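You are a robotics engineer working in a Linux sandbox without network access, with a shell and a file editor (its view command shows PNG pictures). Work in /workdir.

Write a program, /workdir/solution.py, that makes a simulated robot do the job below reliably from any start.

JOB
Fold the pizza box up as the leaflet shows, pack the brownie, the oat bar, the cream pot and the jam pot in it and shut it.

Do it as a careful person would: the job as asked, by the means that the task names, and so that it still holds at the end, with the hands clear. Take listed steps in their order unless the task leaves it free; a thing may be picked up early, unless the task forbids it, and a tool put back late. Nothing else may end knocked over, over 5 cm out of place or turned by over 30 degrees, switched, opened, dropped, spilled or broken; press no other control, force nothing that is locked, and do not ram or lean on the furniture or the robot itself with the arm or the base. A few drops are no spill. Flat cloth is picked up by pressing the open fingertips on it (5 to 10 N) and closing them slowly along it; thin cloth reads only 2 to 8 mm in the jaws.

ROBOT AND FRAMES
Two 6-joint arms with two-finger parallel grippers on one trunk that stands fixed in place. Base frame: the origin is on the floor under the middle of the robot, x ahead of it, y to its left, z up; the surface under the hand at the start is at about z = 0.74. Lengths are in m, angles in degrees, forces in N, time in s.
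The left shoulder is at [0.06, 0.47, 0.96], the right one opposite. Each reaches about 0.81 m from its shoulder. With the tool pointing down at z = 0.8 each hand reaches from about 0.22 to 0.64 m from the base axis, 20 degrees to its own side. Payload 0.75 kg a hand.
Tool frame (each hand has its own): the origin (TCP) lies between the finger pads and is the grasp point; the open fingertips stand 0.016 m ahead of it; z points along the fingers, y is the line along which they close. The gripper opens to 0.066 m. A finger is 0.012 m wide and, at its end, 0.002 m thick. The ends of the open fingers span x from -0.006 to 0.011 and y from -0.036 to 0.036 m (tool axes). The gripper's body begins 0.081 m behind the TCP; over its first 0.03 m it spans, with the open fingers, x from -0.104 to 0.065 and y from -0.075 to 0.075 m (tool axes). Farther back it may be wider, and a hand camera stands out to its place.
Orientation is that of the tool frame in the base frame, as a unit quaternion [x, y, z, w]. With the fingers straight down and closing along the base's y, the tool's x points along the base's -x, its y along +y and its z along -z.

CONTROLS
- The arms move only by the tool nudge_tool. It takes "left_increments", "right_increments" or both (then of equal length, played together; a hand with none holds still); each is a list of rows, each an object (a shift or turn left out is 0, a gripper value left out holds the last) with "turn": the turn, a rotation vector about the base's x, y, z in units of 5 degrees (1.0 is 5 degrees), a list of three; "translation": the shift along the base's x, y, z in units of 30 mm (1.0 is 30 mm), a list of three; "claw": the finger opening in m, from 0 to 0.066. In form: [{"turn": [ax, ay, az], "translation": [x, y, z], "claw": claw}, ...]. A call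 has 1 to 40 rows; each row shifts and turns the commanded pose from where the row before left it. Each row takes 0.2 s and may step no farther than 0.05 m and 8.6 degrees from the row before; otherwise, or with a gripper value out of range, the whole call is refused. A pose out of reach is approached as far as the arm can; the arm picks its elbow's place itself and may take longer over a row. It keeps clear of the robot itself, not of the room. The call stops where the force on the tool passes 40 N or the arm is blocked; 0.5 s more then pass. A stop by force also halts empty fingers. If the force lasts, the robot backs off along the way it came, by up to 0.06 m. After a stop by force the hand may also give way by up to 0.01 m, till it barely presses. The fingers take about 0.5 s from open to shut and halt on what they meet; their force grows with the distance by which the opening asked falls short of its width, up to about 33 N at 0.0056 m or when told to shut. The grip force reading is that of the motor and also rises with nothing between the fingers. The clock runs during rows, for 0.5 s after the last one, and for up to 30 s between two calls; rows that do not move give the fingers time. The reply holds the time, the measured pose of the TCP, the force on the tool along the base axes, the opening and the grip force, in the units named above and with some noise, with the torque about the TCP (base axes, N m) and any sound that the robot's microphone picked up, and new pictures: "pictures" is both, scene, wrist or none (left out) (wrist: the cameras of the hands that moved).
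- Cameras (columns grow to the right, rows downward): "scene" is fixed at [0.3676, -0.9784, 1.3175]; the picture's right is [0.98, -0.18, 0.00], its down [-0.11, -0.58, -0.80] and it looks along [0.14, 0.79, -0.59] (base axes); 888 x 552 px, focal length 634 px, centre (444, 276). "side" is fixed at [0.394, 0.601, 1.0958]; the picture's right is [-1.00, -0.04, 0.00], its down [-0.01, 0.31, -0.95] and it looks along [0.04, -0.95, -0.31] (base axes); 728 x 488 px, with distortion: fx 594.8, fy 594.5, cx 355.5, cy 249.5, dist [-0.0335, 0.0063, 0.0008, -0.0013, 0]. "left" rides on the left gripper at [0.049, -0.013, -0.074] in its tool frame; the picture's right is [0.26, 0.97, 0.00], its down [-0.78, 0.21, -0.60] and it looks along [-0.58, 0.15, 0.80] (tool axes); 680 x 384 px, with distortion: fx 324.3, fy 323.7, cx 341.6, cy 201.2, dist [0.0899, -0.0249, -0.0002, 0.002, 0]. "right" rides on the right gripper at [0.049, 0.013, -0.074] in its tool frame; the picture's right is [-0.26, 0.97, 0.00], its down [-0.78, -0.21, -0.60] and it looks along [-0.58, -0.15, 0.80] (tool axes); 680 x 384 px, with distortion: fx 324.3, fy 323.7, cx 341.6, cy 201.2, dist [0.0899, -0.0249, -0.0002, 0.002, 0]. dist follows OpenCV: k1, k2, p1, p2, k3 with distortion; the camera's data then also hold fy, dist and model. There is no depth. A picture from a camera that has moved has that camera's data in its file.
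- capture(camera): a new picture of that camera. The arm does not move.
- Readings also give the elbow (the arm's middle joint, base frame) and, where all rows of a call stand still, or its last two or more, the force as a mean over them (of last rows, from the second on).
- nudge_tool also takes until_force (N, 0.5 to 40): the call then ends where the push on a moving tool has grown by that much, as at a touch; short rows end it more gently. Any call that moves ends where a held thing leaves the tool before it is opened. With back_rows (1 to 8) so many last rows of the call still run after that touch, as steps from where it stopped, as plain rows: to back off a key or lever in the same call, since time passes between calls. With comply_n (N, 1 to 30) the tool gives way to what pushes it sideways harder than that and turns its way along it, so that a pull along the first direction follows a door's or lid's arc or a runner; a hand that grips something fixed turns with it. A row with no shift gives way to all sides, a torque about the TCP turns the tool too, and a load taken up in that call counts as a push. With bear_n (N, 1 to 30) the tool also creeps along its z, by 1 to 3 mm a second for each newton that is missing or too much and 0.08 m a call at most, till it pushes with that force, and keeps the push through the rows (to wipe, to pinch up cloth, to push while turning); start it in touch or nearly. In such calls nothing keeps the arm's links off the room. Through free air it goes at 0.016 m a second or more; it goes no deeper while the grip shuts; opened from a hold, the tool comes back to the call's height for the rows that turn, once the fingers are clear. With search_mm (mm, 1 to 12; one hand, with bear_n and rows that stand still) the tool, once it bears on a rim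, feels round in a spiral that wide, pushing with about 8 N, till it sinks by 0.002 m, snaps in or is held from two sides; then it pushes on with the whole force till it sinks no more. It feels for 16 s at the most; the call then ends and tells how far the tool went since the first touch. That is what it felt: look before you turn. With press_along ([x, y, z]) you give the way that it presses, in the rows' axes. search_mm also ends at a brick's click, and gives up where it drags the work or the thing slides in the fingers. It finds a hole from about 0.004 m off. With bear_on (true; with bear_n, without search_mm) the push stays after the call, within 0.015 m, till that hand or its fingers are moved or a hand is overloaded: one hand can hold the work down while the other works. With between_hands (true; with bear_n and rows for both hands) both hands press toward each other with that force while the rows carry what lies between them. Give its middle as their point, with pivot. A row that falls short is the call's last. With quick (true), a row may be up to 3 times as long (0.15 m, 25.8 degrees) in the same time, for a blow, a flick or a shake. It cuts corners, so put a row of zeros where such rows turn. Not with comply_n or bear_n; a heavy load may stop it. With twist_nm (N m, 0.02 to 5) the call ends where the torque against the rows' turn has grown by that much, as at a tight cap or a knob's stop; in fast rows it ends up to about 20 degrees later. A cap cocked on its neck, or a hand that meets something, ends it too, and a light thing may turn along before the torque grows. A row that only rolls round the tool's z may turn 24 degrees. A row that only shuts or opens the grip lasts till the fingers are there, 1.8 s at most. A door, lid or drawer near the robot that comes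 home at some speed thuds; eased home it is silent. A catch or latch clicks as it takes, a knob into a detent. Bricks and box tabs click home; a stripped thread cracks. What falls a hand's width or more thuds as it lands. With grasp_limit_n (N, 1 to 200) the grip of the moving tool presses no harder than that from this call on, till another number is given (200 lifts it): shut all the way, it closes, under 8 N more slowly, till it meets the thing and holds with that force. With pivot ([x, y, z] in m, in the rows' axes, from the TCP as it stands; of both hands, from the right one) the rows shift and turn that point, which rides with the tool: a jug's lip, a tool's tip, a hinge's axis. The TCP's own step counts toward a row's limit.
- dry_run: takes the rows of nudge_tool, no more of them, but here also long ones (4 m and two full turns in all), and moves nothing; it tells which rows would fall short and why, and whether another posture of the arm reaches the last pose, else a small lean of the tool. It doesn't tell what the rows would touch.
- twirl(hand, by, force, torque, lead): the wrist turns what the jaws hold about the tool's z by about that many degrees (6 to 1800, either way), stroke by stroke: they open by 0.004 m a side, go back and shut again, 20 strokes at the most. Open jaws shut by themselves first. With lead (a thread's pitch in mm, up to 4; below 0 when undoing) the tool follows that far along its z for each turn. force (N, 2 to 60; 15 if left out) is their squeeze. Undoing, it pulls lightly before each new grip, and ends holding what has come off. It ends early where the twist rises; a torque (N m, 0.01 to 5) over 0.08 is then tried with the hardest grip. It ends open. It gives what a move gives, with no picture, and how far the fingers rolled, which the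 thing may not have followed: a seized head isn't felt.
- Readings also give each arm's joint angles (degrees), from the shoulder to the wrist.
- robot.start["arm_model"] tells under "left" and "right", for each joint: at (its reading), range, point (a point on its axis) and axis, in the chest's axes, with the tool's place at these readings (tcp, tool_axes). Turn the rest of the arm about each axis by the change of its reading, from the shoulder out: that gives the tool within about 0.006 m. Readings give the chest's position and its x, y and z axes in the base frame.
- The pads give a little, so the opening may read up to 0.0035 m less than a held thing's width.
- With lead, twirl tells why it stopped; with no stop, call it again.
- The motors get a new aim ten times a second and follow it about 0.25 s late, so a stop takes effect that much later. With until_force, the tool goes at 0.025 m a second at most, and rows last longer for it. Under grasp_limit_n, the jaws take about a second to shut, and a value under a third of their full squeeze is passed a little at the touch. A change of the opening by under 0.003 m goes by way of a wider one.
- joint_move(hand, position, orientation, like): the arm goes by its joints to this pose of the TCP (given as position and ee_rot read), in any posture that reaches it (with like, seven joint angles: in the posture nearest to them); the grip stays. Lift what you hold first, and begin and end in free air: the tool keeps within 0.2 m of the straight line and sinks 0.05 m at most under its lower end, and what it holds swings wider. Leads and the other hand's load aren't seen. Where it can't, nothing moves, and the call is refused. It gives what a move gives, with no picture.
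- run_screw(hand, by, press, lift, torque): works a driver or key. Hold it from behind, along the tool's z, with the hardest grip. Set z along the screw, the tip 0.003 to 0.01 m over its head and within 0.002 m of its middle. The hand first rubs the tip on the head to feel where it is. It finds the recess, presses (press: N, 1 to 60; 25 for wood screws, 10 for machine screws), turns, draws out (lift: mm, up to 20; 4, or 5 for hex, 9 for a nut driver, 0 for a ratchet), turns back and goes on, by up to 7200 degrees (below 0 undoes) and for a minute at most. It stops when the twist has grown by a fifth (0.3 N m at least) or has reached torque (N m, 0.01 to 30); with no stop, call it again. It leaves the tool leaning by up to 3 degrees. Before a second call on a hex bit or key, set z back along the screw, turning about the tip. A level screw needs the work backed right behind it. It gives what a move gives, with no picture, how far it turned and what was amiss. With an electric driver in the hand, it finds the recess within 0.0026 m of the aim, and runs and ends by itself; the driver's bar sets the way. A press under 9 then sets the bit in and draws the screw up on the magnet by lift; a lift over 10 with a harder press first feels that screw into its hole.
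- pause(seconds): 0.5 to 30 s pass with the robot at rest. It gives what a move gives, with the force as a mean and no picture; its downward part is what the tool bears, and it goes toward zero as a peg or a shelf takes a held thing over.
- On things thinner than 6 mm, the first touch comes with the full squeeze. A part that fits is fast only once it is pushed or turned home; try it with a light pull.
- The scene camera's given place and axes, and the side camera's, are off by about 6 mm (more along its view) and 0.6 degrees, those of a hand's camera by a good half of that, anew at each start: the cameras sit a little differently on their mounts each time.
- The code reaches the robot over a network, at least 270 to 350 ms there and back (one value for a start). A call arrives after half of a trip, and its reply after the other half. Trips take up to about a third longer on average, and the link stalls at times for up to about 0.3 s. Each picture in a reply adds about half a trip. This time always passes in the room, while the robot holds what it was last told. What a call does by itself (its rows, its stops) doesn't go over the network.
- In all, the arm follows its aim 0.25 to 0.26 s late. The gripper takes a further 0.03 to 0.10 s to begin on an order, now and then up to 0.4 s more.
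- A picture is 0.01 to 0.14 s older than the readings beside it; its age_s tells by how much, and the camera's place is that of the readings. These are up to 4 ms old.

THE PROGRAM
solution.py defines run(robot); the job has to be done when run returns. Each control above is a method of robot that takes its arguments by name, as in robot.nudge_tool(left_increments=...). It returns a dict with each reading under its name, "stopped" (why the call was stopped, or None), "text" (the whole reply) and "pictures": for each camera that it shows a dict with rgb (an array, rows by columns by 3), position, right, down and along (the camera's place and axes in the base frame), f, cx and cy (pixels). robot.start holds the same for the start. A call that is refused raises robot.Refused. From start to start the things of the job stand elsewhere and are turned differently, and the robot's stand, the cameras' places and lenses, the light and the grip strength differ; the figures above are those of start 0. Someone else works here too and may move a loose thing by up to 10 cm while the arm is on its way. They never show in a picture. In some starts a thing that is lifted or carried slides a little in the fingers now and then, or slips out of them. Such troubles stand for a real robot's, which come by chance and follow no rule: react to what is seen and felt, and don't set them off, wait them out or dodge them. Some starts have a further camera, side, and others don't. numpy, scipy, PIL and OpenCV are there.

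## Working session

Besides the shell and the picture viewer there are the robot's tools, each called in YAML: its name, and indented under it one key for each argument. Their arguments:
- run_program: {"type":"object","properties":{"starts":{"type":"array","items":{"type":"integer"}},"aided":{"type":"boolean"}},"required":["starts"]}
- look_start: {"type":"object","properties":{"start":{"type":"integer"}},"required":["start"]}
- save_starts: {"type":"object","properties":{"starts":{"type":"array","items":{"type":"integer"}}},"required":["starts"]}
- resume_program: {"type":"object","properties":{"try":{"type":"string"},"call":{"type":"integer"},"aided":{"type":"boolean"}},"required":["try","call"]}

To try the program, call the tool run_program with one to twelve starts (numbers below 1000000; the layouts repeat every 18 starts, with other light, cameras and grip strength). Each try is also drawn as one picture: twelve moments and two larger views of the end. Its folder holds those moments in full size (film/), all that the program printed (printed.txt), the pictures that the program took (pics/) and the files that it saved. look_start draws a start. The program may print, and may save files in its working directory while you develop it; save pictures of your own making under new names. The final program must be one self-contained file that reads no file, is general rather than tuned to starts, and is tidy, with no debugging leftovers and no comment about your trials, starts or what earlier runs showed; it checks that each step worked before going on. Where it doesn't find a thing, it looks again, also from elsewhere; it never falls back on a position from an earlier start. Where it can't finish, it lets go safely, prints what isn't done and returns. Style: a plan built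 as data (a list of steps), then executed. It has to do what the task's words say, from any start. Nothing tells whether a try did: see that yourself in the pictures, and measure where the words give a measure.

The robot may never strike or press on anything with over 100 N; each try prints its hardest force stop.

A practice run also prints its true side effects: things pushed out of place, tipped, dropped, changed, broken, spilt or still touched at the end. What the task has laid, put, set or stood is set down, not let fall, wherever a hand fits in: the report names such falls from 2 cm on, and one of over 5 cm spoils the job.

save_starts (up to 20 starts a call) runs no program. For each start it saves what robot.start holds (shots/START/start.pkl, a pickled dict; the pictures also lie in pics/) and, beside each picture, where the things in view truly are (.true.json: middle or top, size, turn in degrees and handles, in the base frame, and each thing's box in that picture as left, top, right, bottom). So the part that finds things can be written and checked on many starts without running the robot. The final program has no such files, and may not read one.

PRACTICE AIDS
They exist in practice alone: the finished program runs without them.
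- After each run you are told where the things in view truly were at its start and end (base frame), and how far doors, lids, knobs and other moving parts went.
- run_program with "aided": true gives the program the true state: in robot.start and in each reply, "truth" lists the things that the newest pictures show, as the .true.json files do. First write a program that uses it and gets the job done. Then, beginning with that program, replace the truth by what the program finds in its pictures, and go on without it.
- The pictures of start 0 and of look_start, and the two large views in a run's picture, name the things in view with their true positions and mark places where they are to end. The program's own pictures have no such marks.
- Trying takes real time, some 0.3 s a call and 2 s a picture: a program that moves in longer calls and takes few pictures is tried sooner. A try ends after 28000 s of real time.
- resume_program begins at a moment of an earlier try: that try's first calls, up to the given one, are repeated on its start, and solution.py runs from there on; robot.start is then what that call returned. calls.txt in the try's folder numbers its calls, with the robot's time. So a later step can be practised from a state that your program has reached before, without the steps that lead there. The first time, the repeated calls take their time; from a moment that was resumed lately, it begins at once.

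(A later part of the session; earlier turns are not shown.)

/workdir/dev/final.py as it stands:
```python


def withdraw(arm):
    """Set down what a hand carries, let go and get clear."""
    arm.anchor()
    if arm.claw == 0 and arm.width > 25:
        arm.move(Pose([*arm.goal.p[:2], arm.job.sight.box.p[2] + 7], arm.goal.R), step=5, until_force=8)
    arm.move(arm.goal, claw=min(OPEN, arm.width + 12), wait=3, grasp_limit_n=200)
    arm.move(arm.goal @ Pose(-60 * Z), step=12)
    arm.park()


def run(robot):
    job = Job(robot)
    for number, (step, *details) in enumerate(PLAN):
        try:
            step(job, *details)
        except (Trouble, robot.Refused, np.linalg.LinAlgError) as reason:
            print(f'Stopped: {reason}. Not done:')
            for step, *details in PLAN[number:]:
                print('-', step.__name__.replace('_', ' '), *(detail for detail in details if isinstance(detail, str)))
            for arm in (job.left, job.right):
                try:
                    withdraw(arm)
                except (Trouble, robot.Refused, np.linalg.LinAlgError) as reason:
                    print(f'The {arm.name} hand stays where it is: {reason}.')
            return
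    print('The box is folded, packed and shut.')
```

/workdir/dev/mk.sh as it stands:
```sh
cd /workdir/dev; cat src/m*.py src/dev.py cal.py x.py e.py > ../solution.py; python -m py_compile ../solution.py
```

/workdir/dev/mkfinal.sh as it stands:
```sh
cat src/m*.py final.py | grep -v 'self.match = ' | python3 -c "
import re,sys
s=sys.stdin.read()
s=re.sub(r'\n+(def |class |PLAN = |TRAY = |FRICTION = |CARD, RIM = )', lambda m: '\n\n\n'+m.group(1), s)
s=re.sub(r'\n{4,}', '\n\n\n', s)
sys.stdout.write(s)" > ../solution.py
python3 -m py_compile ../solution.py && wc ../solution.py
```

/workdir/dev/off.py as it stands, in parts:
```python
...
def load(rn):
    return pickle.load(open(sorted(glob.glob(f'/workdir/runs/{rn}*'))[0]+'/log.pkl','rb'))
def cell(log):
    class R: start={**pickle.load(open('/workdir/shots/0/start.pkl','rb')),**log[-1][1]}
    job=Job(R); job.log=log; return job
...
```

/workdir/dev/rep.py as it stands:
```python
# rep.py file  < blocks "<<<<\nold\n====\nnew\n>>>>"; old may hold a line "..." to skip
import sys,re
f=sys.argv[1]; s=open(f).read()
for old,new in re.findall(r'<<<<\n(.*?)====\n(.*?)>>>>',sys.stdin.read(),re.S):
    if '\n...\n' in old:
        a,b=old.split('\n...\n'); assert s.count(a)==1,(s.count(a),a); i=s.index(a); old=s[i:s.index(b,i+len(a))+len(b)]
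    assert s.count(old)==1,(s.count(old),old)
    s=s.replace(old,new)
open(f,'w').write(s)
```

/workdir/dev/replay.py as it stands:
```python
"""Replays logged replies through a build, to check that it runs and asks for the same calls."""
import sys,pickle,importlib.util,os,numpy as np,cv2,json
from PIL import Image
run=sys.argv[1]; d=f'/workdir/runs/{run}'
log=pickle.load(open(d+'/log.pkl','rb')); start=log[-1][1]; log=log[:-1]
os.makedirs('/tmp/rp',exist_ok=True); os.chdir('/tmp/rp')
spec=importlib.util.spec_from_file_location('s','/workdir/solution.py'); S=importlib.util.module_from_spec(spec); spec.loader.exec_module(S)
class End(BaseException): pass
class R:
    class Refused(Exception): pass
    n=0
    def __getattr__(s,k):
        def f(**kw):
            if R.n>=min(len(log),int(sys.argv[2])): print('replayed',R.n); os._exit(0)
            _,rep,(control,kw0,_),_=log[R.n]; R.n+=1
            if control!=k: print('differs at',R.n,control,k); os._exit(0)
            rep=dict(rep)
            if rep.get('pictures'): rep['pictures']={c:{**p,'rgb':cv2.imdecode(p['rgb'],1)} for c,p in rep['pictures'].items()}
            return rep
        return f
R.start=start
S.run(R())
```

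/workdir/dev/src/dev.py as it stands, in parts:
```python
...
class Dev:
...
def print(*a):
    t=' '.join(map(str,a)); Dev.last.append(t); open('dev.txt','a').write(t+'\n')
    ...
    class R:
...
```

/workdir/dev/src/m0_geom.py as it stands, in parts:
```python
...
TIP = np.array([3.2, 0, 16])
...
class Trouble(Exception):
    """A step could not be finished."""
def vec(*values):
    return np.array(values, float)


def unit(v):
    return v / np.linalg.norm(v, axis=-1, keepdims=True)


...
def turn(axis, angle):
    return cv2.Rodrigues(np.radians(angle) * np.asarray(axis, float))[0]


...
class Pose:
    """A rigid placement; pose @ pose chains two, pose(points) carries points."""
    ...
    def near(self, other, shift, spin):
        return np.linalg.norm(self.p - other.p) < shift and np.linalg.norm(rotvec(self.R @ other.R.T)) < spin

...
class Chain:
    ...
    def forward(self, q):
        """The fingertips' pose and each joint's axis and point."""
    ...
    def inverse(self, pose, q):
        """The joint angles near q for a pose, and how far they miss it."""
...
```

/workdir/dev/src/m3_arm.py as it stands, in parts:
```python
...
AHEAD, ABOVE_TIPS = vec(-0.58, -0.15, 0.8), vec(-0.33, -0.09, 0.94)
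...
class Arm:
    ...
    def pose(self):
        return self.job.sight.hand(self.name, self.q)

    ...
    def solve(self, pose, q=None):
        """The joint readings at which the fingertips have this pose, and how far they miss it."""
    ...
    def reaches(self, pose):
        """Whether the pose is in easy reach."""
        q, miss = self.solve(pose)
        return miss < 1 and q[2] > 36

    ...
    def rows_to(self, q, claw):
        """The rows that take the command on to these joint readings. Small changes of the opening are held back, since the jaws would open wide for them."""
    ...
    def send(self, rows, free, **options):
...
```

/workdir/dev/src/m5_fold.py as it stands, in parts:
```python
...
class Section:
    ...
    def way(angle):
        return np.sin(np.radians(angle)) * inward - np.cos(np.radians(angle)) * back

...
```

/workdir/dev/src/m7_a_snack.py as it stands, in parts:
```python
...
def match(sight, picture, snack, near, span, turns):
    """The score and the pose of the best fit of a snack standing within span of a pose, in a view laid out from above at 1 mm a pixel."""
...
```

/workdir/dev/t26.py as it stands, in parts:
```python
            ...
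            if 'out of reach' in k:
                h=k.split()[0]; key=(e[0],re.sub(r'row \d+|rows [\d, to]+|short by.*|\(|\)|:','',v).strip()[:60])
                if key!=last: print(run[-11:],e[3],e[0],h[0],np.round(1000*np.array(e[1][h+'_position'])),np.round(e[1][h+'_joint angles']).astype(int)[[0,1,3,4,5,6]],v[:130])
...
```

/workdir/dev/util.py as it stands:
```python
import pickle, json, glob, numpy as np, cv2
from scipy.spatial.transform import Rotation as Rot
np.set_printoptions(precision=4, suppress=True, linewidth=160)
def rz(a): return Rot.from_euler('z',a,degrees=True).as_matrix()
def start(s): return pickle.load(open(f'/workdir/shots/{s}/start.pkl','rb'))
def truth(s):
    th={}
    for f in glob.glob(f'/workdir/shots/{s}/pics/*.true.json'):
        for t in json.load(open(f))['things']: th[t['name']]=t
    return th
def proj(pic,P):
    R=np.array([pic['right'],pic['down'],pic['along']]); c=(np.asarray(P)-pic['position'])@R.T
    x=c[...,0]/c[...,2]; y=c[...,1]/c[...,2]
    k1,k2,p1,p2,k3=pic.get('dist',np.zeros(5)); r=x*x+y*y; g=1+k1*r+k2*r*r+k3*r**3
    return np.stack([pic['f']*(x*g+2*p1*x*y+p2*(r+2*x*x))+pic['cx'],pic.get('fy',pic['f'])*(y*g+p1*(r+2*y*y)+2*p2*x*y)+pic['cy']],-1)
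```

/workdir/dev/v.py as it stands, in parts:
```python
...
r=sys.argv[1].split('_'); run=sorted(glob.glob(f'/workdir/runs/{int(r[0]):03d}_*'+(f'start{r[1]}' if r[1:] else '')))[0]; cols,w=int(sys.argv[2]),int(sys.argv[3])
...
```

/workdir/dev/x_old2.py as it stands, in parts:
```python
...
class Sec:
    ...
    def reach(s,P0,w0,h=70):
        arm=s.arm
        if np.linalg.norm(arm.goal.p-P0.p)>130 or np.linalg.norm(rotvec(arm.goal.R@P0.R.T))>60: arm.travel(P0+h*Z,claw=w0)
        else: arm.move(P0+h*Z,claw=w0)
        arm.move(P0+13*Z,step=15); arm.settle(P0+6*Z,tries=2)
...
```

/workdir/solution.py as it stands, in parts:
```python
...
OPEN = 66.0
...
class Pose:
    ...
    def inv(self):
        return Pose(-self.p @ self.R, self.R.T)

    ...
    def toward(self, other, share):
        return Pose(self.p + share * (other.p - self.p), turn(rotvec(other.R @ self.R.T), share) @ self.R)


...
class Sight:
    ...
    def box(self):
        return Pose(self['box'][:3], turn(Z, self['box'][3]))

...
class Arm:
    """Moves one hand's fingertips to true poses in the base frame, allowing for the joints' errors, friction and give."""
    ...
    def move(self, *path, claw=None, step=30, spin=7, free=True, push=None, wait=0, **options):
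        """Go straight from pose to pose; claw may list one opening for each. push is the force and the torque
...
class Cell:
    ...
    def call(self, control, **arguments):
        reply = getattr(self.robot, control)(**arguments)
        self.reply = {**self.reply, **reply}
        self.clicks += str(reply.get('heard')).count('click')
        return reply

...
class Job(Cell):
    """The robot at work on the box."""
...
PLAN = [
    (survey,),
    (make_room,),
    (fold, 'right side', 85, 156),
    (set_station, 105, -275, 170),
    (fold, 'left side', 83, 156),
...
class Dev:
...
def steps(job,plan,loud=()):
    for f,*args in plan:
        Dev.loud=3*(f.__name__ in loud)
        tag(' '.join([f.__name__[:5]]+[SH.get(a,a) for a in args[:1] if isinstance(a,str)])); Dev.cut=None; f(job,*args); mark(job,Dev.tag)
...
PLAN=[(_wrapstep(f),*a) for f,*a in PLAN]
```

```bash
cd /workdir/dev; sh mkfinal.sh; cd ..; ls runs/103_start116/film; for s in 108 109 110 111 112 113 114 115 116 117 118 119; do echo "== $s"; grep -E "RETRY|FLAT|NOTCARRIED|SHORT|make_out|lid=|share|limit at" runs/103_start$s/dev.log | cut -c1-130; done
```

```text
 1890 11886 93211 ../solution.py
00_0s.png
01_217s.png
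02_483s.png
03_633s.png
04_819s.png
05_974s.png
06_1150s.png
07_1268s.png
08_1432s.png
09_1673s.png
10_2059s.png
11_2203s.png
== 108
57 fold RS r in[-46.7   4.2] out[-21.   19.7] F=[2. 1. 6.] q4=16,82 w=30.0 g=1 stopped in row 5 (right hand): the force on the too
  share 438 lock_ 0.00 
  NOTCARRIED 674 True
  FLAT True 681 oat bar (array([356.8, -59.7, 756.1]), 0) None
  share 831 shut_ 1.00 
  see 847 shut_  lid=91/nan box=[ 403. -210.  186.] t=1790
== 109
59 fold RS r in[-46.5   5.7] out[-19.1  22.2] F=[-1. -1.  4.] q4=16,83 w=32.0 g=1 stopped in row 5 (right hand): the force on the 
  share 435 lock_ 0.00 
  share 855 shut_ 0.99 
  see 867 shut_  lid=91/nan box=[ 399. -203.  188.] t=1715
== 110
59 fold RS r in[-40.9   4.5] out[-14.7  20.5] F=[1. 1. 5.] q4=22,73 w=30.7 g=0 stopped in row 5 (right hand): the force on the too
382 fold FW r in[-22.8   4.5] out[ 6.8 31.2] F=[1. 2. 6.] q4=84,34 w=39.9 g=0 stopped in row 4 (right hand): the force on the tool
  share 458 lock_ 0.00 
  share 893 shut_ 1.00 
  see 904 shut_  lid=92/nan box=[ 404. -200.  187.] t=1788
== 111
  share 431 lock_ 0.00 
  FLAT True 646 brownie (array([390.5, -63.2, 757.1]), 0) None
  share 870 shut_ 1.00 
  see 885 shut_  lid=94/nan box=[ 405. -204.  186.] t=1793
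== 112
31 fold RS r in[-14.9   4.4] out[26.5 41.5] F=[-1. -1.  6.] q4=8,90 w=55.6 g=0 stopped in row 5 (right hand): the force on the too
  share 415 lock_ 0.00 
  share 836 shut_ 1.00 
  see 851 shut_  lid=90/nan box=[ 406. -201.  187.] t=1696
== 113
68 fold RS r in[-44.6   2.7] out[-0.9 20.8] F=[ 0. -0.  2.] q4=27,62 w=47.3 g=0 stopped in row 4 (right hand): the force on the to
  share 438 lock_ 0.00 
  share 851 shut_ 0.99 
  see 862 shut_  lid=91/nan box=[ 406. -209.  186.] t=1774
== 114
30 fold RS r in[-13.8   4.2] out[30.  42.4] F=[-4. -1.  6.] q4=23,81 w=58.1 g=0 stopped in row 5 (right hand): the force on the to
  share 414 lock_ 0.00 
  FLAT True 705 jam pot (array([545. , 102. , 756.2]), 0) None
  share 829 shut_ 0.99 
  see 840 shut_  lid=91/nan box=[ 396. -199.  187.] t=1765
== 115
  share 429 lock_ 0.00 
  share 848 shut_ 0.99 
  see 861 shut_  lid=89/nan box=[ 399. -204.  187.] t=1753
  see 874 shut_  lid=91/nan box=[ 399. -204.  187.] t=1779
== 116
  share 464 lock_ 0.00 
509 fold RW r in[-25.5   2.3] out[ 3.6 25.1] F=[ 2. -1.  8.] q4=-14,84 w=37.0 g=0 stopped in row 2 (right hand): the force on the 
526 fold RW r in[-29.1   3.5] out[-15.3  15.3] F=[ 2. -1.  3.] q4=-14,91 w=18.2 g=2 stopped in row 5 (right hand): the force on th
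  FLAT True 667 brownie (array([506. , 126. , 757.1]), 0) None
  SHORT 691 pack brownie ['row 8 (row 8: the arm is stretched; short by 0.022 m and 2.0 degrees)']
694 pack brownie l p=[  -9.7 -233.6  101.6] d=[  37.5  485.8 -138.3] dr=[ -5.6 -13.5 -76.4] F=[ 5. -8. -1.] w=65.7 g=0 stopped in 
  SHORT 695 pack brownie ['row 11 (row 11: the arm would meet the other arm; short by 0.009 m and 4.0 degrees)']
  SHORT 697 pack brownie ['row 1 (row 1: the arm would meet the other arm; short by 0.015 m and 4.0 degrees)']
  SHORT 698 pack brownie ['row 1 (row 1: the arm would meet the other arm; short by 0.025 m and 6.0 degrees)']
  SHORT 699 pack brownie ['row 1 (row 1: the arm would meet the other arm; short by 0.029 m and 6.0 degrees)']
  SHORT 700 pack brownie ['row 1 (row 1: the arm would meet the other arm; short by 0.027 m and 6.0 degrees)']
  SHORT 702 pack brownie ['row 1 (row 1: the arm would meet the other arm; short by 0.012 m and 2.0 degrees)']
  SHORT 703 pack brownie ['row 1 (row 1: the arm would meet the other arm; short by 0.032 m and 6.0 degrees)']
  SHORT 704 pack brownie ['row 1 (row 1: the arm would meet the other arm; short by 0.031 m and 6.0 degrees)']
  NOTCARRIED 707 True
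  SHORT 708 pack brownie ['row 7 (row 7: the arm is stretched; short by 0.029 m and 4.0 degrees)']
  FLAT True 715 brownie (array([324.7, -68.4, 757.1]), 0) None
  FLAT True 753 oat bar (array([417. ,  71. , 755.1]), 0) None
  FLAT True 765 oat bar (array([417. ,  71. , 755.1]), 0) None
  FLAT True 779 oat bar (array([417. ,  71. , 755.1]), 0) None
  FLAT True 790 oat bar (array([416. ,  71. , 755.1]), 0) None
  FLAT True 803 oat bar (array([417. ,  71. , 755.1]), 0) None
  FLAT True 816 oat bar (array([417. ,  71. , 755.1]), 0) None
  SHORT 839 pack oat bar ['row 6 (row 6: the arm is stretched; short by 0.011 m and 1.0 degrees)']
  SHORT 888 pack jam pot ['row 5 (row 5: the arm is stretched; short by 0.011 m and 1.0 degrees)']
891 pack jam pot l p=[  24.  -196.4   96.1] d=[  69.5  522.8 -143.8] dr=[ -3.7  -9.5 -82.6] F=[ 2. -2.  0.] w=66.0 g=0 stopped in 
  SHORT 892 pack jam pot ['row 8 (row 8: the arm would meet the other arm; short by 0.016 m and 5.0 degrees)']
  SHORT 894 pack jam pot ['row 1 (row 1: the arm would meet the other arm; short by 0.013 m and 2.0 degrees)']
  SHORT 895 pack jam pot ['row 1 (row 1: the arm would meet the other arm; short by 0.027 m and 4.0 degrees)']
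  SHORT 896 pack jam pot ['row 1 (row 1: the arm would meet the other arm; short by 0.03 m and 4.0 degrees)']
  SHORT 897 pack jam pot ['row 1 (row 1: the arm would meet the other arm; short by 0.031 m and 4.0 degrees)']
  SHORT 899 pack jam pot ['row 1 (row 1: the arm would meet the other arm; short by 0.012 m and 1.0 degrees)']
  SHORT 900 pack jam pot ['row 1 (row 1: the arm would meet the other arm; short by 0.029 m and 4.0 degrees)']
  SHORT 901 pack jam pot ['row 1 (row 1: the arm would meet the other arm; short by 0.031 m and 4.0 degrees)']
  NOTCARRIED 904 True
  FLAT True 911 jam pot (array([320.9, -60.9, 755.6]), 0) None
  SHORT 959 pack cream pot ['row 7 (row 7: the arm is stretched; short by 0.022 m and 2.0 degrees)']
962 pack cream pot l p=[   6.9 -213.4  112.7] d=[  53.4  505.7 -127.2] dr=[ -4.4 -10.4 -80. ] F=[ 4. -9. -2.] w=66.0 g=0 stopped i
  SHORT 963 pack cream pot ['row 7 (row 7: the arm would meet the other arm; short by 0.007 m and 2.0 degrees)']
  SHORT 965 pack cream pot ['row 1 (row 1: the arm would meet the other arm; short by 0.017 m and 2.0 degrees)']
  SHORT 966 pack cream pot ['row 1 (row 1: the arm would meet the other arm; short by 0.025 m and 4.0 degrees)']
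  SHORT 967 pack cream pot ['row 1 (row 1: the arm would meet the other arm; short by 0.032 m and 4.0 degrees)']
  SHORT 968 pack cream pot ['row 1 (row 1: the arm would meet the other arm; short by 0.029 m and 4.0 degrees)']
  SHORT 970 pack cream pot ['row 1 (row 1: the arm would meet the other arm; short by 0.013 m and 1.0 degrees)']
  SHORT 971 pack cream pot ['row 1 (row 1: the arm would meet the other arm; short by 0.031 m and 3.0 degrees)']
  SHORT 972 pack cream pot ['row 1 (row 1: the arm would meet the other arm; short by 0.031 m and 3.0 degrees)']
  NOTCARRIED 975 True
  SHORT 976 pack cream pot ['row 5 (row 5: the arm is stretched; short by 0.019 m and 2.0 degrees)']
  FLAT True 983 cream pot (array([321.5, -65.1, 755.6]), 0) None
  share 1060 shut_ 0.99 
  see 1077 shut_  lid=92/nan box=[ 398. -197.  187.] t=2195
== 117
67 fold RS r in[-15.1   2.5] out[46.1  2.1] F=[-0.  0.  7.] q4=-2,31 w=61.2 g=0 stopped in row 2 (right hand): the force on the to
  share 423 lock_ 0.00 
  SHORT 623 pack brownie ['row 8 (row 8: the arm is stretched; short by 0.01 m and 1.0 degrees)']
  SHORT 667 pack oat bar ['row 4 (row 4: the arm is stretched; short by 0.009 m and 0.0 degrees)']
  SHORT 760 pack cream pot ['row 4 (row 4: the arm is stretched; short by 0.012 m and 0.0 degrees)']
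  share 836 shut_ 0.99 
  see 852 shut_  lid=92/nan box=[ 401. -198.  187.] t=1730
== 118
30 fold RS r in[-17.9   4.3] out[25.6 43. ] F=[1. 0. 2.] q4=2,94 w=58.2 g=0 stopped in row 5 (right hand): the force on the tool p
  share 417 lock_ 1.00 
  share 469 lock_ 0.00 
  FLAT True 744 jam pot (array([536. , 173. , 755.8]), 0) None
  share 894 shut_ 0.99 
  see 908 shut_  lid=91/nan box=[ 396. -205.  187.] t=1834
== 119
  share 414 lock_ 0.00 
  share 838 shut_ 0.99 
  see 854 shut_  lid=92/nan box=[ 405. -206.  187.] t=1759
```

View /workdir/runs/103_start116/film.png

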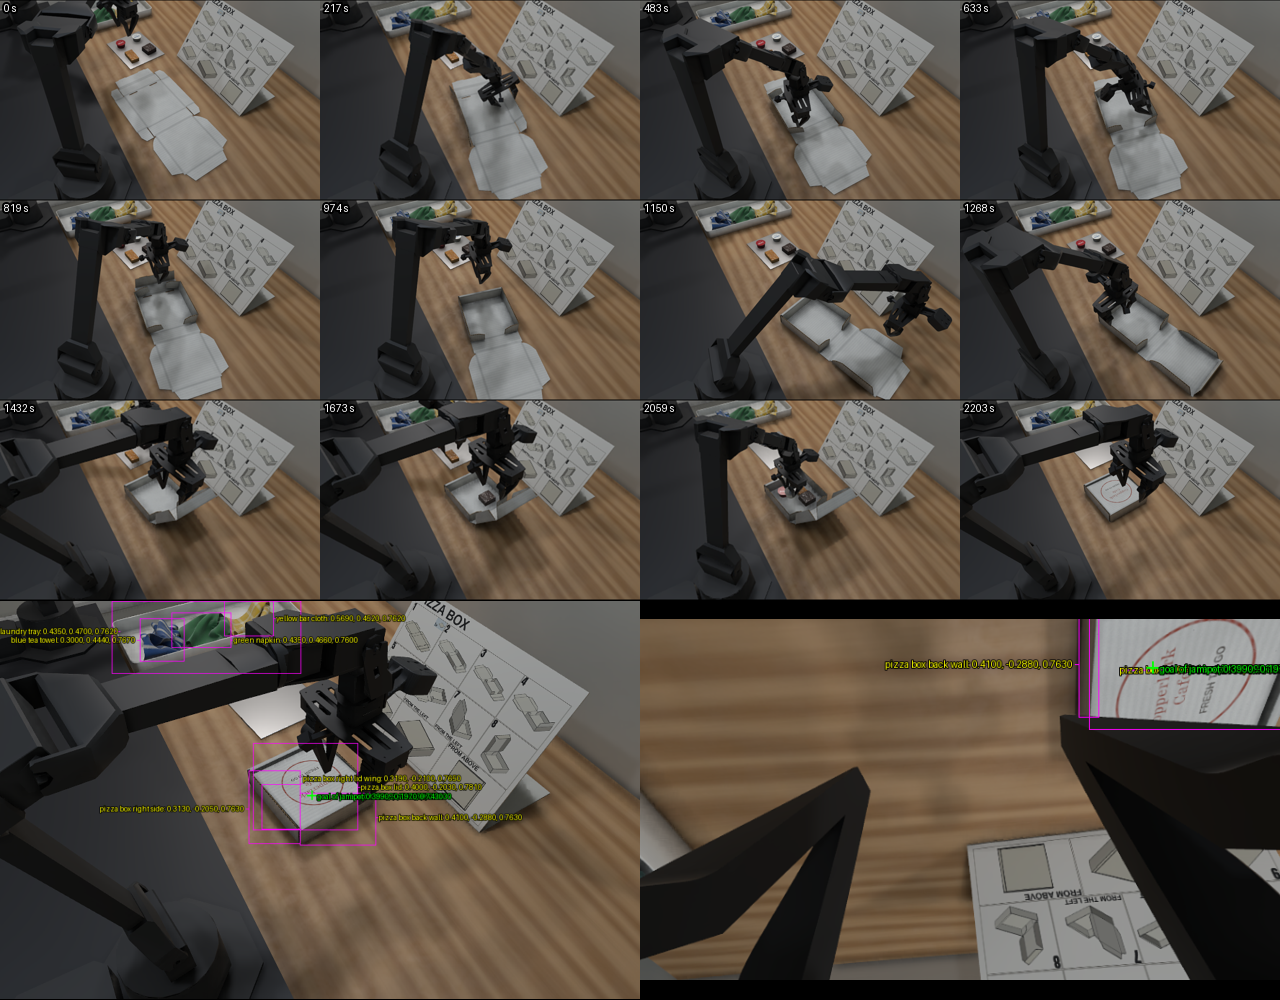

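```bash
cd /workdir; sed -n '/MARK .* let_g/,/pack jam/p' runs/103_start116/dev.log | grep -v "^MARK" | cut -c1-260 | head -70; cd dev; cat lg.py; python3 - <<'E'
import pickle
log=pickle.load(open('/workdir/runs/103_start116/log.pkl','rb'))
for tag,rep,c,n in log[:-1]:
    if 686<=n<=696 or n in(891,962):
        rows=c[1].get('left_increments') or c[1].get('right_increments') or []
        print(n,c[0],list(c[1])[:2],len(rows),rep.get('left_position'),rep.get('left_joint angles'),rep.get('left_gripper_width'),rep.get('stopped'))
E
```

```text
  spot 659 pack brownie l brownie 260 0.87 [505.  78. 745.] 
  spot 659 pack brownie l oat bar 260 0.60 [411.  70. 745.] 
  spot 659 pack brownie l jam pot 260 1.36 [402. 175. 745.] 
  spot 659 pack brownie l cream pot 260 0.72 [492. 186. 745.] 
  spot 661 pack brownie l brownie 100 0.29 [512. 128. 745.] 
  spot 667 pack brownie l brownie 100 0.81 [509. 127. 745.] 
  spot 667 pack brownie l brownie 100 0.89 [506. 126. 745.] 
  spot 667 pack brownie l brownie 100 0.63 [506. 120. 745.] 
  FLAT True 667 brownie (array([506. , 126. , 757.1]), 0) None
  spot 669 pack brownie l brownie 100 0.88 [507. 127. 745.] 
  spot 673 pack brownie l brownie 50 0.86 [511. 128. 745.] 
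  carry 673 left brownie tilt 0 room 34 t=1437
  spot 690 pack brownie l brownie 100 0.92 [322. -59. 740.] 
  SHORT 691 pack brownie ['row 8 (row 8: the arm is stretched; short by 0.022 m and 2.0 degrees)']
694 pack brownie l p=[  -9.7 -233.6  101.6] d=[  37.5  485.8 -138.3] dr=[ -5.6 -13.5 -76.4] F=[ 5. -8. -1.] w=65.7 g=0 stopped in row 6 (left hand): the force on the tool passed its limit at 40 N (th  
  SHORT 695 pack brownie ['row 11 (row 11: the arm would meet the other arm; short by 0.009 m and 4.0 degrees)']
  spot 696 pack brownie r brownie 100 0.82 [321. -65. 740.] 
  SHORT 697 pack brownie ['row 1 (row 1: the arm would meet the other arm; short by 0.015 m and 4.0 degrees)']
  SHORT 698 pack brownie ['row 1 (row 1: the arm would meet the other arm; short by 0.025 m and 6.0 degrees)']
  SHORT 699 pack brownie ['row 1 (row 1: the arm would meet the other arm; short by 0.029 m and 6.0 degrees)']
  SHORT 700 pack brownie ['row 1 (row 1: the arm would meet the other arm; short by 0.027 m and 6.0 degrees)']
  spot 701 pack brownie r brownie 50 0.82 [321. -65. 740.] 
  carry 701 right brownie tilt 0 room 49 t=1482
  SHORT 702 pack brownie ['row 1 (row 1: the arm would meet the other arm; short by 0.012 m and 2.0 degrees)']
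  SHORT 703 pack brownie ['row 1 (row 1: the arm would meet the other arm; short by 0.032 m and 6.0 degrees)']
  SHORT 704 pack brownie ['row 1 (row 1: the arm would meet the other arm; short by 0.031 m and 6.0 degrees)']
  NOTCARRIED 707 True
  SHORT 708 pack brownie ['row 7 (row 7: the arm is stretched; short by 0.029 m and 4.0 degrees)']
  spot 715 pack brownie r brownie 100 0.52 [319. -63. 745.] 
  spot 715 pack brownie r brownie 100 0.49 [320. -69. 745.] 
  spot 715 pack brownie r brownie 100 0.78 [325. -68. 745.] 
  FLAT True 715 brownie (array([324.7, -68.4, 757.1]), 0) None
  spot 719 pack brownie r brownie 100 0.71 [320. -65. 745.] 
  spot 722 pack brownie r brownie 50 0.47 [319. -65. 745.] 
  carry 722 right brownie tilt 0 room 51 t=1531
  spot 740 pack brownie r brownie 100 0.69 [ 430. -235.  743.] 
  spot 743 pack oat bar l oat bar 100 0.83 [415.  71. 745.] 
  spot 746 pack oat bar l oat bar 50 0.79 [415.  63. 745.] 
  spot 753 pack oat bar l oat bar 100 0.80 [417.  71. 745.] 
  spot 753 pack oat bar l oat bar 100 0.63 [412.  70. 745.] 
  spot 753 pack oat bar l oat bar 100 0.51 [412.  67. 745.] 
  FLAT True 753 oat bar (array([417. ,  71. , 755.1]), 0) None
  spot 755 pack oat bar l oat bar 100 0.80 [415.  71. 745.] 
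  spot 758 pack oat bar l oat bar 50 0.80 [415.  63. 745.] 
  spot 765 pack oat bar l oat bar 100 0.81 [417.  71. 745.] 
  spot 765 pack oat bar l oat bar 100 0.62 [412.  70. 745.] 
  spot 765 pack oat bar l oat bar 100 0.54 [412.  67. 745.] 
  FLAT True 765 oat bar (array([417. ,  71. , 755.1]), 0) None
  spot 767 pack oat bar l oat bar 100 0.83 [415.  71. 745.] 
  spot 772 pack oat bar l oat bar 50 0.76 [415.  62. 745.] 
  spot 779 pack oat bar l oat bar 100 0.80 [417.  71. 745.] 
  spot 779 pack oat bar l oat bar 100 0.63 [412.  70. 745.] 
  spot 779 pack oat bar l oat bar 100 0.50 [412.  67. 745.] 
  FLAT True 779 oat bar (array([417. ,  71. , 755.1]), 0) None
  spot 781 pack oat bar l oat bar 100 0.84 [415.  71. 745.] 
  spot 783 pack oat bar l oat bar 50 0.78 [415.  63. 745.] 
  spot 790 pack oat bar l oat bar 100 0.83 [416.  71. 745.] 
  spot 790 pack oat bar l oat bar 100 0.63 [412.  70. 745.] 
  spot 790 pack oat bar l oat bar 100 0.51 [412.  67. 745.] 
  FLAT True 790 oat bar (array([416. ,  71. , 755.1]), 0) None
  spot 792 pack oat bar l oat bar 100 0.87 [415.  71. 745.] 
  spot 796 pack oat bar l oat bar 50 0.79 [415.  64. 745.] 
  spot 803 pack oat bar l oat bar 100 0.83 [417.  71. 745.] 
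  spot 803 pack oat bar l oat bar 100 0.63 [412.  70. 745.] 
  spot 803 pack oat bar l oat bar 100 0.51 [412.  67. 745.] 
  FLAT True 803 oat bar (array([417. ,  71. , 755.1]), 0) None
  spot 805 pack oat bar l oat bar 100 0.83 [415.  70. 745.] 
  spot 809 pack oat bar l oat bar 50 0.80 [415.  63. 745.] 
  spot 816 pack oat bar l oat bar 100 0.80 [417.  71. 745.] 
  spot 816 pack oat bar l oat bar 100 0.63 [412.  70. 745.] 
# lg.py run a b : compact list of calls
from off import *
rn=sys.argv[1]; a,b=map(int,sys.argv[2:4]); log=load(rn); E=entries(log); job=cell(log); S=job.sight
st=pickle.load(open(glob.glob(f'/workdir/runs/{rn}*')[0]+'/states.pkl','rb'))
for n in range(1,b+1):
    e=E[n]; job.reply={**job.reply,**e[1]}
    if n in st: S.x=st[n]['x']
    if n<a: continue
    c,kw,_=e[2]
    if c=='capture': print(n,'cap',kw['camera']); continue
    h='left' if 'left_increments' in kw else 'right'; arm=getattr(job,h); now=S.box.inv()@arm.pose; half=now.R[:,1]*arm.width/2
    print(n,e[0],h[0],len(kw.get(h+'_increments',[])),{k:v for k,v in kw.items() if 'incr' not in k and k!='pictures'},[round(1000*r['claw'],1) if 'claw' in r else '-' for r in kw.get(h+'_increments',[])][:12] if 'grasp_limit_n' in kw else '',now.p-half,now.p+half,'w=%.1f g=%.0f'%(arm.width,arm.reading('finger_force')),(arm.reading('wrist_force')@S.box.R).round(),(e[1].get('stopped') or '')[:70],e[1].get('heard') or '')
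686 nudge_tool ['left_increments'] 3 [0.317, -0.0617, 0.7634] [63.4, 63.9, 0.0, 40.8, 2.4, 74.1, -23.7] 0.0436 None
687 nudge_tool ['left_increments'] 2 [0.3186, -0.0653, 0.7665] [63.4, 64.1, 0.0, 39.7, 2.4, 74.1, -23.7] 0.0436 None
688 nudge_tool ['left_increments', 'grasp_limit_n'] 5 [0.319, -0.0655, 0.7666] [63.4, 64.2, 0.0, 39.6, 2.3, 74.2, -23.7] 0.0607 None
689 nudge_tool ['left_increments'] 6 [0.3175, -0.0636, 0.8282] [63.5, 61.1, 0.0, 33.6, 2.3, 84.7, -23.5] 0.0657 None
690 capture ['camera'] 0 None None None None
691 nudge_tool ['left_increments'] 29 [0.3268, -0.0428, 0.8979] [61.7, 63.4, 0.0, 15.8, 2.4, 104.1, -23.7] 0.0657 None
692 nudge_tool ['right_increments'] 9 [0.3305, -0.0362, 0.8968] [61.3, 63.5, 0.0, 15.9, 1.6, 105.2, -23.7] 0.0657 None
693 capture ['camera'] 0 None None None None
694 nudge_tool ['left_increments'] 20 [0.3863, 0.0226, 0.8554] [53.2, 64.0, 0.0, 23.6, 2.0, 104.5, -20.8] 0.0657 stopped in row 6 (left hand): the force on the tool passed its limit at 40 N (the readings are from after the stop); the commanded pose is now the measured one
695 nudge_tool ['right_increments'] 22 [0.3888, 0.0228, 0.8583] [53.0, 64.1, 0.0, 22.8, 2.1, 104.8, -20.9] 0.0657 None
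696 capture ['camera'] 0 None None None None
891 nudge_tool ['left_increments'] 25 [0.3561, -0.0167, 0.8509] [57.8, 65.3, 0.0, 21.4, 2.6, 101.2, -22.2] 0.066 stopped in row 7 (left hand): the force on the tool passed its limit at 40 N (the readings are from after the stop); the commanded pose is now the measured one
962 nudge_tool ['left_increments'] 20 [0.3714, 0.0018, 0.8672] [55.6, 62.6, 0.0, 23.6, 2.2, 102.7, -21.9] 0.066 stopped in row 5 (left hand): the force on the tool passed its limit at 40 N (the readings are from after the stop); the commanded pose is now the measured one
```

```bash
cd /workdir/dev; cat > t52.py <<'E'
import glob,re,numpy as np
rows=[]
for f in sorted(glob.glob('/workdir/runs/10[0-3]_start*/dev.log')):
    last={}
    for l in open(f):
        m=re.match(r'  spot (\d+) .* ([lr]) (brownie|oat bar|jam pot|cream pot) (\d+) ([\d.]+) \[ *([-\d.]+) +([-\d.]+)',l)
        if not m: continue
        n,h,name,span,sc,x,y=m.groups(); p=np.array([float(x),float(y)])
        if span=='50' and name in last: rows.append((name,h,np.linalg.norm(p-last[name]),float(sc),f.split('/')[-2],n))
        last[name]=p
for name in ('brownie','oat bar','jam pot','cream pot'):
    for h in 'lr':
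        d=np.array([r[2] for r in rows if r[:2]==(name,h)]); print(name,h,len(d),np.percentile(d,[50,75,90]).round(1),np.sort(d)[-8:].round(0))
print([(r[0],r[1],round(r[2]),r[3],r[4],r[5]) for r in rows if r[2]>4.5])
E
python3 t52.py; python3 v.py 103_116 2 680 743:l 746:l
```

```text
brownie l 45 [2.8 4.1 5. ] [ 4.  4.  5.  5.  5. 34. 34. 60.]
brownie r 52 [1.4 3.4 5.6] [ 5.  5.  6.  7.  9.  9. 62. 76.]
oat bar l 48 [3.2 4.9 8.2] [ 8.  8.  8.  9.  9.  9. 54. 57.]
oat bar r 46 [1.4 3.5 6. ] [ 4.  5.  6.  6.  8. 16. 27. 64.]
jam pot l 29 [1.  1.  1.1] [ 1.  1.  1.  1.  1.  1. 35. 88.]
jam pot r 37 [0.  1.  1.4] [1. 1. 1. 1. 1. 2. 3. 4.]
cream pot l 27 [1. 1. 1.] [ 1.  1.  1.  1.  1.  1.  1. 40.]
cream pot r 28 [0.  1.  1.1] [1. 1. 1. 1. 1. 1. 1. 1.]
[('oat bar', 'r', 6, 0.77, '100_start49', '689'), ('brownie', 'r', 7, 0.53, '100_start52', '675'), ('brownie', 'r', 9, 0.43, '100_start52', '677'), ('brownie', 'r', 5, 0.43, '100_start52', '686'), ('oat bar', 'l', 9, 0.6, '100_start52', '706'), ('oat bar', 'l', 9, 0.74, '100_start52', '712'), ('oat bar', 'l', 6, 0.33, '100_start52', '714'), ('oat bar', 'r', 64, 0.13, '100_start52', '745'), ('brownie', 'r', 9, 0.81, '100_start56', '649'), ('oat bar', 'l', 7, 0.6, '100_start56', '678'), ('brownie', 'r', 5, 0.87, '100_start76', '653'), ('brownie', 'l', 34, 0.39, '100_start77', '639'), ('oat bar', 'r', 5, 0.81, '100_start77', '718'), ('oat bar', 'r', 8, 0.38, '100_start78', '720'), ('oat bar', 'r', 16, 0.58, '100_start78', '722'), ('oat bar', 'r', 27, 0.41, '100_start78', '731'), ('brownie', 'l', 60, 0.59, '100_start79', '623'), ('brownie', 'r', 5, 0.5, '100_start79', '684'), ('brownie', 'r', 5, 0.59, '100_start79', '693'), ('oat bar', 'r', 6, 0.74, '100_start79', '739'), ('brownie', 'l', 34, 0.45, '100_start82', '604'), ('brownie',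 'l', 5, 0.59, '100_start82', '612'), ('oat bar', 'l', 54, 0.18, '101_start89', '694'), ('cream pot', 'l', 40, 0.01, '101_start90', '775'), ('brownie', 'r', 76, 0.56, '101_start91', '636'), ('brownie', 'l', 5, 0.67, '101_start95', '667'), ('oat bar', 'l', 57, 0.15, '101_start95', '715'), ('brownie', 'l', 5, 0.68, '103_start108', '620'), ('brownie', 'r', 62, 0.32, '103_start111', '639'), ('brownie', 'r', 6, 0.66, '103_start111', '654'), ('jam pot', 'l', 88, 0.0, '103_start114', '698'), ('oat bar', 'l', 8, 0.79, '103_start116', '746'), ('oat bar', 'l', 8, 0.8, '103_start116', '758'), ('oat bar', 'l', 9, 0.76, '103_start116', '772'), ('oat bar', 'l', 8, 0.78, '103_start116', '783'), ('oat bar', 'l', 7, 0.79, '103_start116', '796'), ('oat bar', 'l', 7, 0.8, '103_start116', '809'), ('jam pot', 'l', 35, 0.0, '103_start118', '737')]
```

View /workdir/dev/a.png

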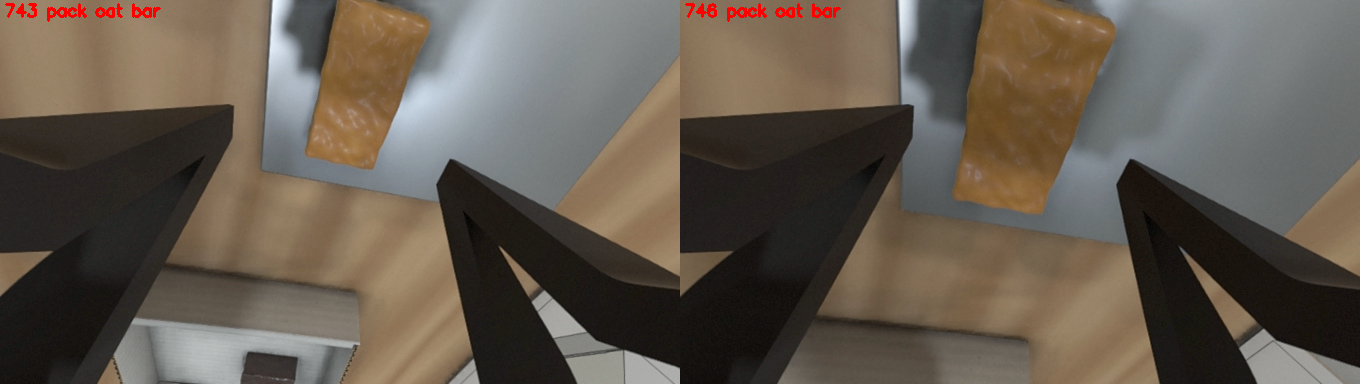

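```bash
cd /workdir/dev; python3 rep.py src/m7_pack.py <<'E'
<<<<
    """Bring the open fingers close over a snack. False, with the hand drawn back, if a last look finds it elsewhere."""
====
    """Bring the open fingers close over a snack. False, with the hand drawn back, if a last look finds it elsewhere.
    Straight sides leave more play across the jaws."""
>>>>
<<<<
    if np.linalg.norm(found.p - snack.pose.p) < 7:
====
    if (np.abs((found.p - snack.pose.p) @ take.R[:, :2]) < [7 if snack.round else 13, 7]).all():
>>>>
E
python3 rep.py src/m3_arm.py <<'E'
<<<<
    def facing(self, target, R, distance, ray=AHEAD):
...
        return pose
====
    def drawn_in(self, pose):
        """This pose, brought toward the shoulder till it is in easy reach."""
        for _ in range(15):
            if self.reaches(pose):
                break
            pose += 20 * unit((self.chain.points[0] - pose.p) * [1, 1, 0])
        return pose

    def facing(self, target, R, distance, ray=AHEAD):
        """A pose in reach from which the hand's camera has a point in view, along this ray."""
        return self.drawn_in(Pose(target - R @ ((distance * ray + vec(46, 13, -90)) * [1, 1 if self.name == 'right' else -1, 1]), R))
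>>>>
E
grep -n "def travel" -A 18 src/m3_arm.py; cat e_slip.py; grep -h "SHORT" ../runs/10[0-3]_start*/dev.log | sed 's/SHORT [0-9]*//; s/row [0-9]*//g; s/short by.*//' | sort | uniq -c | sort -rn | head -20
```

```text
121:    def travel(self, pose, claw=None, height=850):
122-        """Go to a pose by the joints, through free air, with the fingertips at that height or higher on the way."""
123-        self.claw = self.claw if claw is None else claw
124-        q, miss = self.solve(pose)
125-        if miss > 2:
126-            raise Trouble(f'the {self.name} hand cannot reach {pose.p.round()}')
127-        stops = [self.solve(self.goal + max(0, height - self.goal.p[2]) * Z, self.q_goal)[0], self.solve(pose + max(0, height - pose.p[2]) * Z, q)[0], q]
128-        rows, self.goal, self.load = [], pose, np.zeros(6)
129-        for stop in stops:
130-            start = self.q_goal
131-            count = int(np.max(np.abs(stop - start) / [5, 5, 5, 7, 7, 7.5]) + 0.9)
132-            for i in range(1, count + 1):
133-                rows += self.rows_to(start + (stop - start) * i / count, self.claw)
134-        return self.send(rows or self.rows_to(q, self.claw), True)
135-
136-    def park(self):
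137-        """Get out of the other hand's way and out of the pictures."""
138-        pose = Pose([370, 520, 980], down(180)) if self.name == 'left' else Pose([330, -430, 1010], down(190))
139-        if np.linalg.norm(self.goal.p - pose.p) > 30:
def main(robot):
    job=Job(robot); Dev.th={t['name']:t for t in robot.start.get('truth',[])}
    seed=int(abs(robot.start['left_position'][0]*1e4)+abs(robot.start['right_position'][1]*1e4)); rnd=np.random.default_rng(seed)
    who=list(job.snacks)[rnd.choice([0,0,1,1,1,2,2,3])]; share=rnd.uniform(.25,.8); done=[]
    steps(job,PLAN[:1]); print('edge',job.edge,'DROP',who,share)
    travel0=Arm.travel
    def travel(self,pose,claw=None,height=850):
        if height==0 and Dev.snack and Dev.snack.name==who and not done and np.abs(job.sight.box.inv()(pose.p)[:2]).max()<60:
            done.append(1); travel0(self,self.goal.toward(pose,share),height=0); self.move(self.goal,claw=OPEN,wait=3,grasp_limit_n=200); self.move(self.goal+15*Z); print('DROPPED',Dev.n,job.sight.box.inv()(self.goal.p)); return
        return travel0(self,pose,claw,height)
    Arm.travel=travel
    steps(job,PLAN[1:],('lock_front',))
    job.call('pause',seconds=10)
      8    pack jam pot [' (: the arm would meet the other arm; 
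      8    pack cream pot [' (: the arm would meet the other arm; 
      8    pack brownie [' (: the arm would meet the other arm; 
      3    pack cream pot [' (: the arm is stretched; 
      3    pack brownie [' (: the arm is stretched; 
      2    pack oat bar [' (: the arm is stretched; 
      1    pack jam pot [' (: the arm is stretched; 
```

```bash
cd /workdir/dev; cp old/src_102/m3_arm.py src/m3_arm.py; python3 rep.py src/m3_arm.py <<'E'
<<<<
    def travel(self, pose, claw=None, height=850):
...
        return self.send(rows or self.rows_to(q, self.claw), True)
====
    def raised(self, pose, q, height):
        """The joint readings near q that lift a pose to a height, and draw it in if that would stretch the arm."""
        pose, inward = pose + max(0, height - pose.p[2]) * Z, unit((self.chain.points[0] - pose.p) * [1, 1, 0])
        for distance in range(0, 200, 20):
            up = self.solve(pose + distance * inward, q)[0]
            if up[2] > min(q[2], 36) - 1:
                break
        return up

    def travel(self, pose, claw=None, height=850):
        """Go to a pose by the joints, through free air, with the fingertips at that height or higher on the way. An empty hand goes on after a stop."""
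        self.claw = self.claw if claw is None else claw
        q, miss = self.solve(pose)
        if miss > 2:
            raise Trouble(f'the {self.name} hand cannot reach {pose.p.round()}')
        for _ in range(3):
            rows, self.load = [], np.zeros(6)
            for stop in (self.raised(self.goal, self.q_goal, height), self.raised(pose, q, height), q):
                start = self.q_goal
                count = int(np.max(np.abs(stop - start) / [5, 5, 5, 7, 7, 7.5]) + 0.9)
                for i in range(1, count + 1):
                    rows += self.rows_to(start + (stop - start) * i / count, self.claw)
            self.send(rows or self.rows_to(q, self.claw), True)
            if self.claw == 0 or self.pose.near(pose, 45, 15):
                return
        raise Trouble(f'the {self.name} hand is held up on its way')
>>>>
E
grep -n "travel(" src/*.py final.py | grep -v "def travel" | cut -c1-190; cat off.py | head -40
```

```text
src/m3_arm.py:148:            self.travel(pose, claw=OPEN, height=900 if self.name == 'left' else 1000)
src/m4_job.py:25:        self.right.travel(self.right.facing(box([0, along, 0]), box.R @ down(azimuth), 350, ABOVE_TIPS), claw=OPEN, height=1000 * (self.sight.angles['back wall'] > 15))
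src/m4_job.py:42:            self.right.travel(pose, claw=claw)
src/m4_job.py:79:        arm.travel(Pose(spot, down(180)))
src/m4_job.py:93:        arm.travel(arm.facing(sight.box([*target, 0]), sight.box.R @ turn([*lean, 0], 1) @ down(azimuth), distance))
src/m6_lid.py:20:    job.left.travel(poke(job, -130, 110), claw=OPEN)
src/m6_lid.py:82:    job.right.travel(behind_lid(job, start, 65), claw=44, height=1020)
src/m6_lid.py:93:    job.right.travel(touch(*start, clear=35), claw=44, height=1020)
src/m6_lid.py:153:    right.travel(behind_lid(job, 160) + 20 * Z, claw=44)
src/m7_pack.py:74:    arm.travel(arm.facing(point, down(np.degrees(np.arctan2(way[1], way[0])) + aside), 350, ABOVE_TIPS), claw=OPEN, height=950 * (arm is job.right))
src/m7_pack.py:161:    arm.travel(take + 70 * Z, claw=opening_for(job, snack), height=880)
src/m7_pack.py:202:    for stage in [lambda: arm.move(lifted, step=12), lambda: arm.settle(lifted, 4), lambda: arm.travel(over, height=0), lambda: arm.settle(over, 2),
src/m7_pack.py:230:        arm.travel(backed_off(take), claw=OPEN, height=880)
import sys,pickle,glob,time
exec(''.join(open(f).read() for f in sorted(glob.glob('/workdir/dev/src/m*.py'))+['/workdir/dev/x.py']))
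np.set_printoptions(precision=1,suppress=True,linewidth=200)
def load(rn):
    return pickle.load(open(sorted(glob.glob(f'/workdir/runs/{rn}*'))[0]+'/log.pkl','rb'))
def cell(log):
    class R: start={**pickle.load(open('/workdir/shots/0/start.pkl','rb')),**log[-1][1]}
    job=Job(R); job.log=log; return job
def pic(job,e,cam=None,state=True):
    for k in job.log[:-1]:
        if k[3]<=e[3]: job.reply={**job.reply,**k[1]}
    cam=cam or list(e[1]['pictures'])[0]
    if state and e[2][2]: job.sight.x,job.sight.P=(a.copy() for a in e[2][2])
    d=e[1]['pictures'][cam]; d={**d,'rgb':d['rgb'] if d['rgb'].ndim==3 else cv2.imdecode(d['rgb'],1)}
    return Picture(cam,d) if cam=='scene' else Picture(cam,d,getattr(job,cam).q,getattr(job,cam).width)
def tr(e): return {t['name'].replace('pizza box ',''):t for t in e[1].get('truth',[])}

def draw(S,p,among=None,scale=1.5):
    S.mask_fingers(p); n,_,px,nm,_=S.outline(p,among); im=cv2.resize(np.ascontiguousarray((255*(p.rgb[:,:,::-1]/255.)**.8).astype(np.uint8)),None,fx=scale,fy=scale)
    if len(n):
        off,found,lit=p.edges(px,nm,2.5)
        for q,o,f,l in zip(px,off,found,lit): cv2.circle(im,tuple(((q+.5)*scale).astype(int)),1,(0,255,0) if f and abs(o)<1.5 else (0,0,255) if l else (255,0,0),-1)
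    return im
def show(ims,cols=2):
    h=max(i.shape[0] for i in ims); w=max(i.shape[1] for i in ims); ims=[np.pad(i,((0,h-i.shape[0]),(0,w-i.shape[1]),(0,0))) for i in ims]
    while len(ims)%cols: ims.append(ims[0]*0)
    cv2.imwrite('/workdir/dev/a.png',np.vstack([np.hstack(ims[r:r+cols]) for r in range(0,len(ims),cols)]))
def entries(log): return {e[3]:e for e in log}
```

```bash
cd /workdir/dev; cat > t53.py <<'E'
from off import *
import collections
out=collections.defaultdict(list)
for rn in ['103_start108','103_start111','103_start116','103_start117']:
    log=load(rn); job=cell(log)
    for tag,rep,c,n in log[:-1]:
        for h in ('left','right'):
            rows=c[1].get(h+'_increments')
            if rows and len(rows)>=8:
                arm=getattr(job,h); q=arm.q; P=arm.chain.forward(q)[0]@Pose(-TIP); q0=q[2]; lo=999
                for r in rows:
                    P=Pose(P.p+30*np.array(r['translation']),turn(r['turn'],5)@P.R); q,m=arm.chain.inverse(P@Pose(TIP),q); lo=min(lo,q[2])
                if lo<min(36,q0,q[2])-2: out[tag,h].append((rn[-3:],n,round(q0),round(lo),round(q[2])))
        job.reply={**job.reply,**rep}
for k,v in out.items(): print(k,v)
E
python3 t53.py
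```

```text
('pack brownie', 'left') [('116', 691, 34, 18, 111), ('117', 623, 33, 18, 111)]
('pack oat bar', 'left') [('116', 839, 35, 20, 111), ('117', 667, 36, 20, 111)]
('pack jam pot', 'left') [('116', 888, 34, 18, 111), ('116', 891, 18, 15, 111), ('117', 712, 35, 23, 111)]
('pack cream pot', 'left') [('116', 959, 32, 18, 111), ('117', 760, 34, 20, 111)]
```

```bash
cd /workdir/dev; cat > e_slip.py <<'E'
def main(robot):
    job=Job(robot); Dev.th={t['name']:t for t in robot.start.get('truth',[])}
    seed=int(abs(robot.start['left_position'][0]*1e4)+abs(robot.start['right_position'][1]*1e4)); rnd=np.random.default_rng(seed)
    a,b=rnd.permutation(4)[:2]; names=list(job.snacks)
    todo={('right',names[a]):rnd.uniform(.1,.85),('left',names[b]):rnd.uniform(.05,.9)}
    steps(job,PLAN[:1]); print('edge',job.edge,'DROP',todo)
    travel0=Arm.travel
    def travel(self,pose,claw=None,height=850):
        if height==0 and Dev.snack and (self.name,Dev.snack.name) in todo:
            share=todo.pop((self.name,Dev.snack.name)); travel0(self,self.goal.toward(pose,share),height=0); self.move(self.goal,claw=OPEN,wait=3,grasp_limit_n=200); self.move(self.goal+15*Z); print('DROPPED',Dev.n,self.name,Dev.snack.name,job.sight.box.inv()(self.goal.p)); return
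        return travel0(self,pose,claw,height)
    Arm.travel=travel
    steps(job,PLAN[1:],('lock_front',))
    job.call('pause',seconds=10)
E
cp e_slip.py e.py; sh mk.sh; python3 -m py_compile ../solution.py; rm -f /tmp/rp/*; python3 -u replay.py 103_start116 60; tail -3 /tmp/rp/dev.txt | cut -c1-200; cp -r src old/src_104
```

```text
replayed 60
MARK 11 make_ t=31
  see 35 fold RS  RS=31/nan box=[ 387. -218.  185.] t=72
  see 49 fold RS  RS=77/nan RFE=-1/nan RBE=-2/nan box=[ 387. -218.  185.] t=106
```

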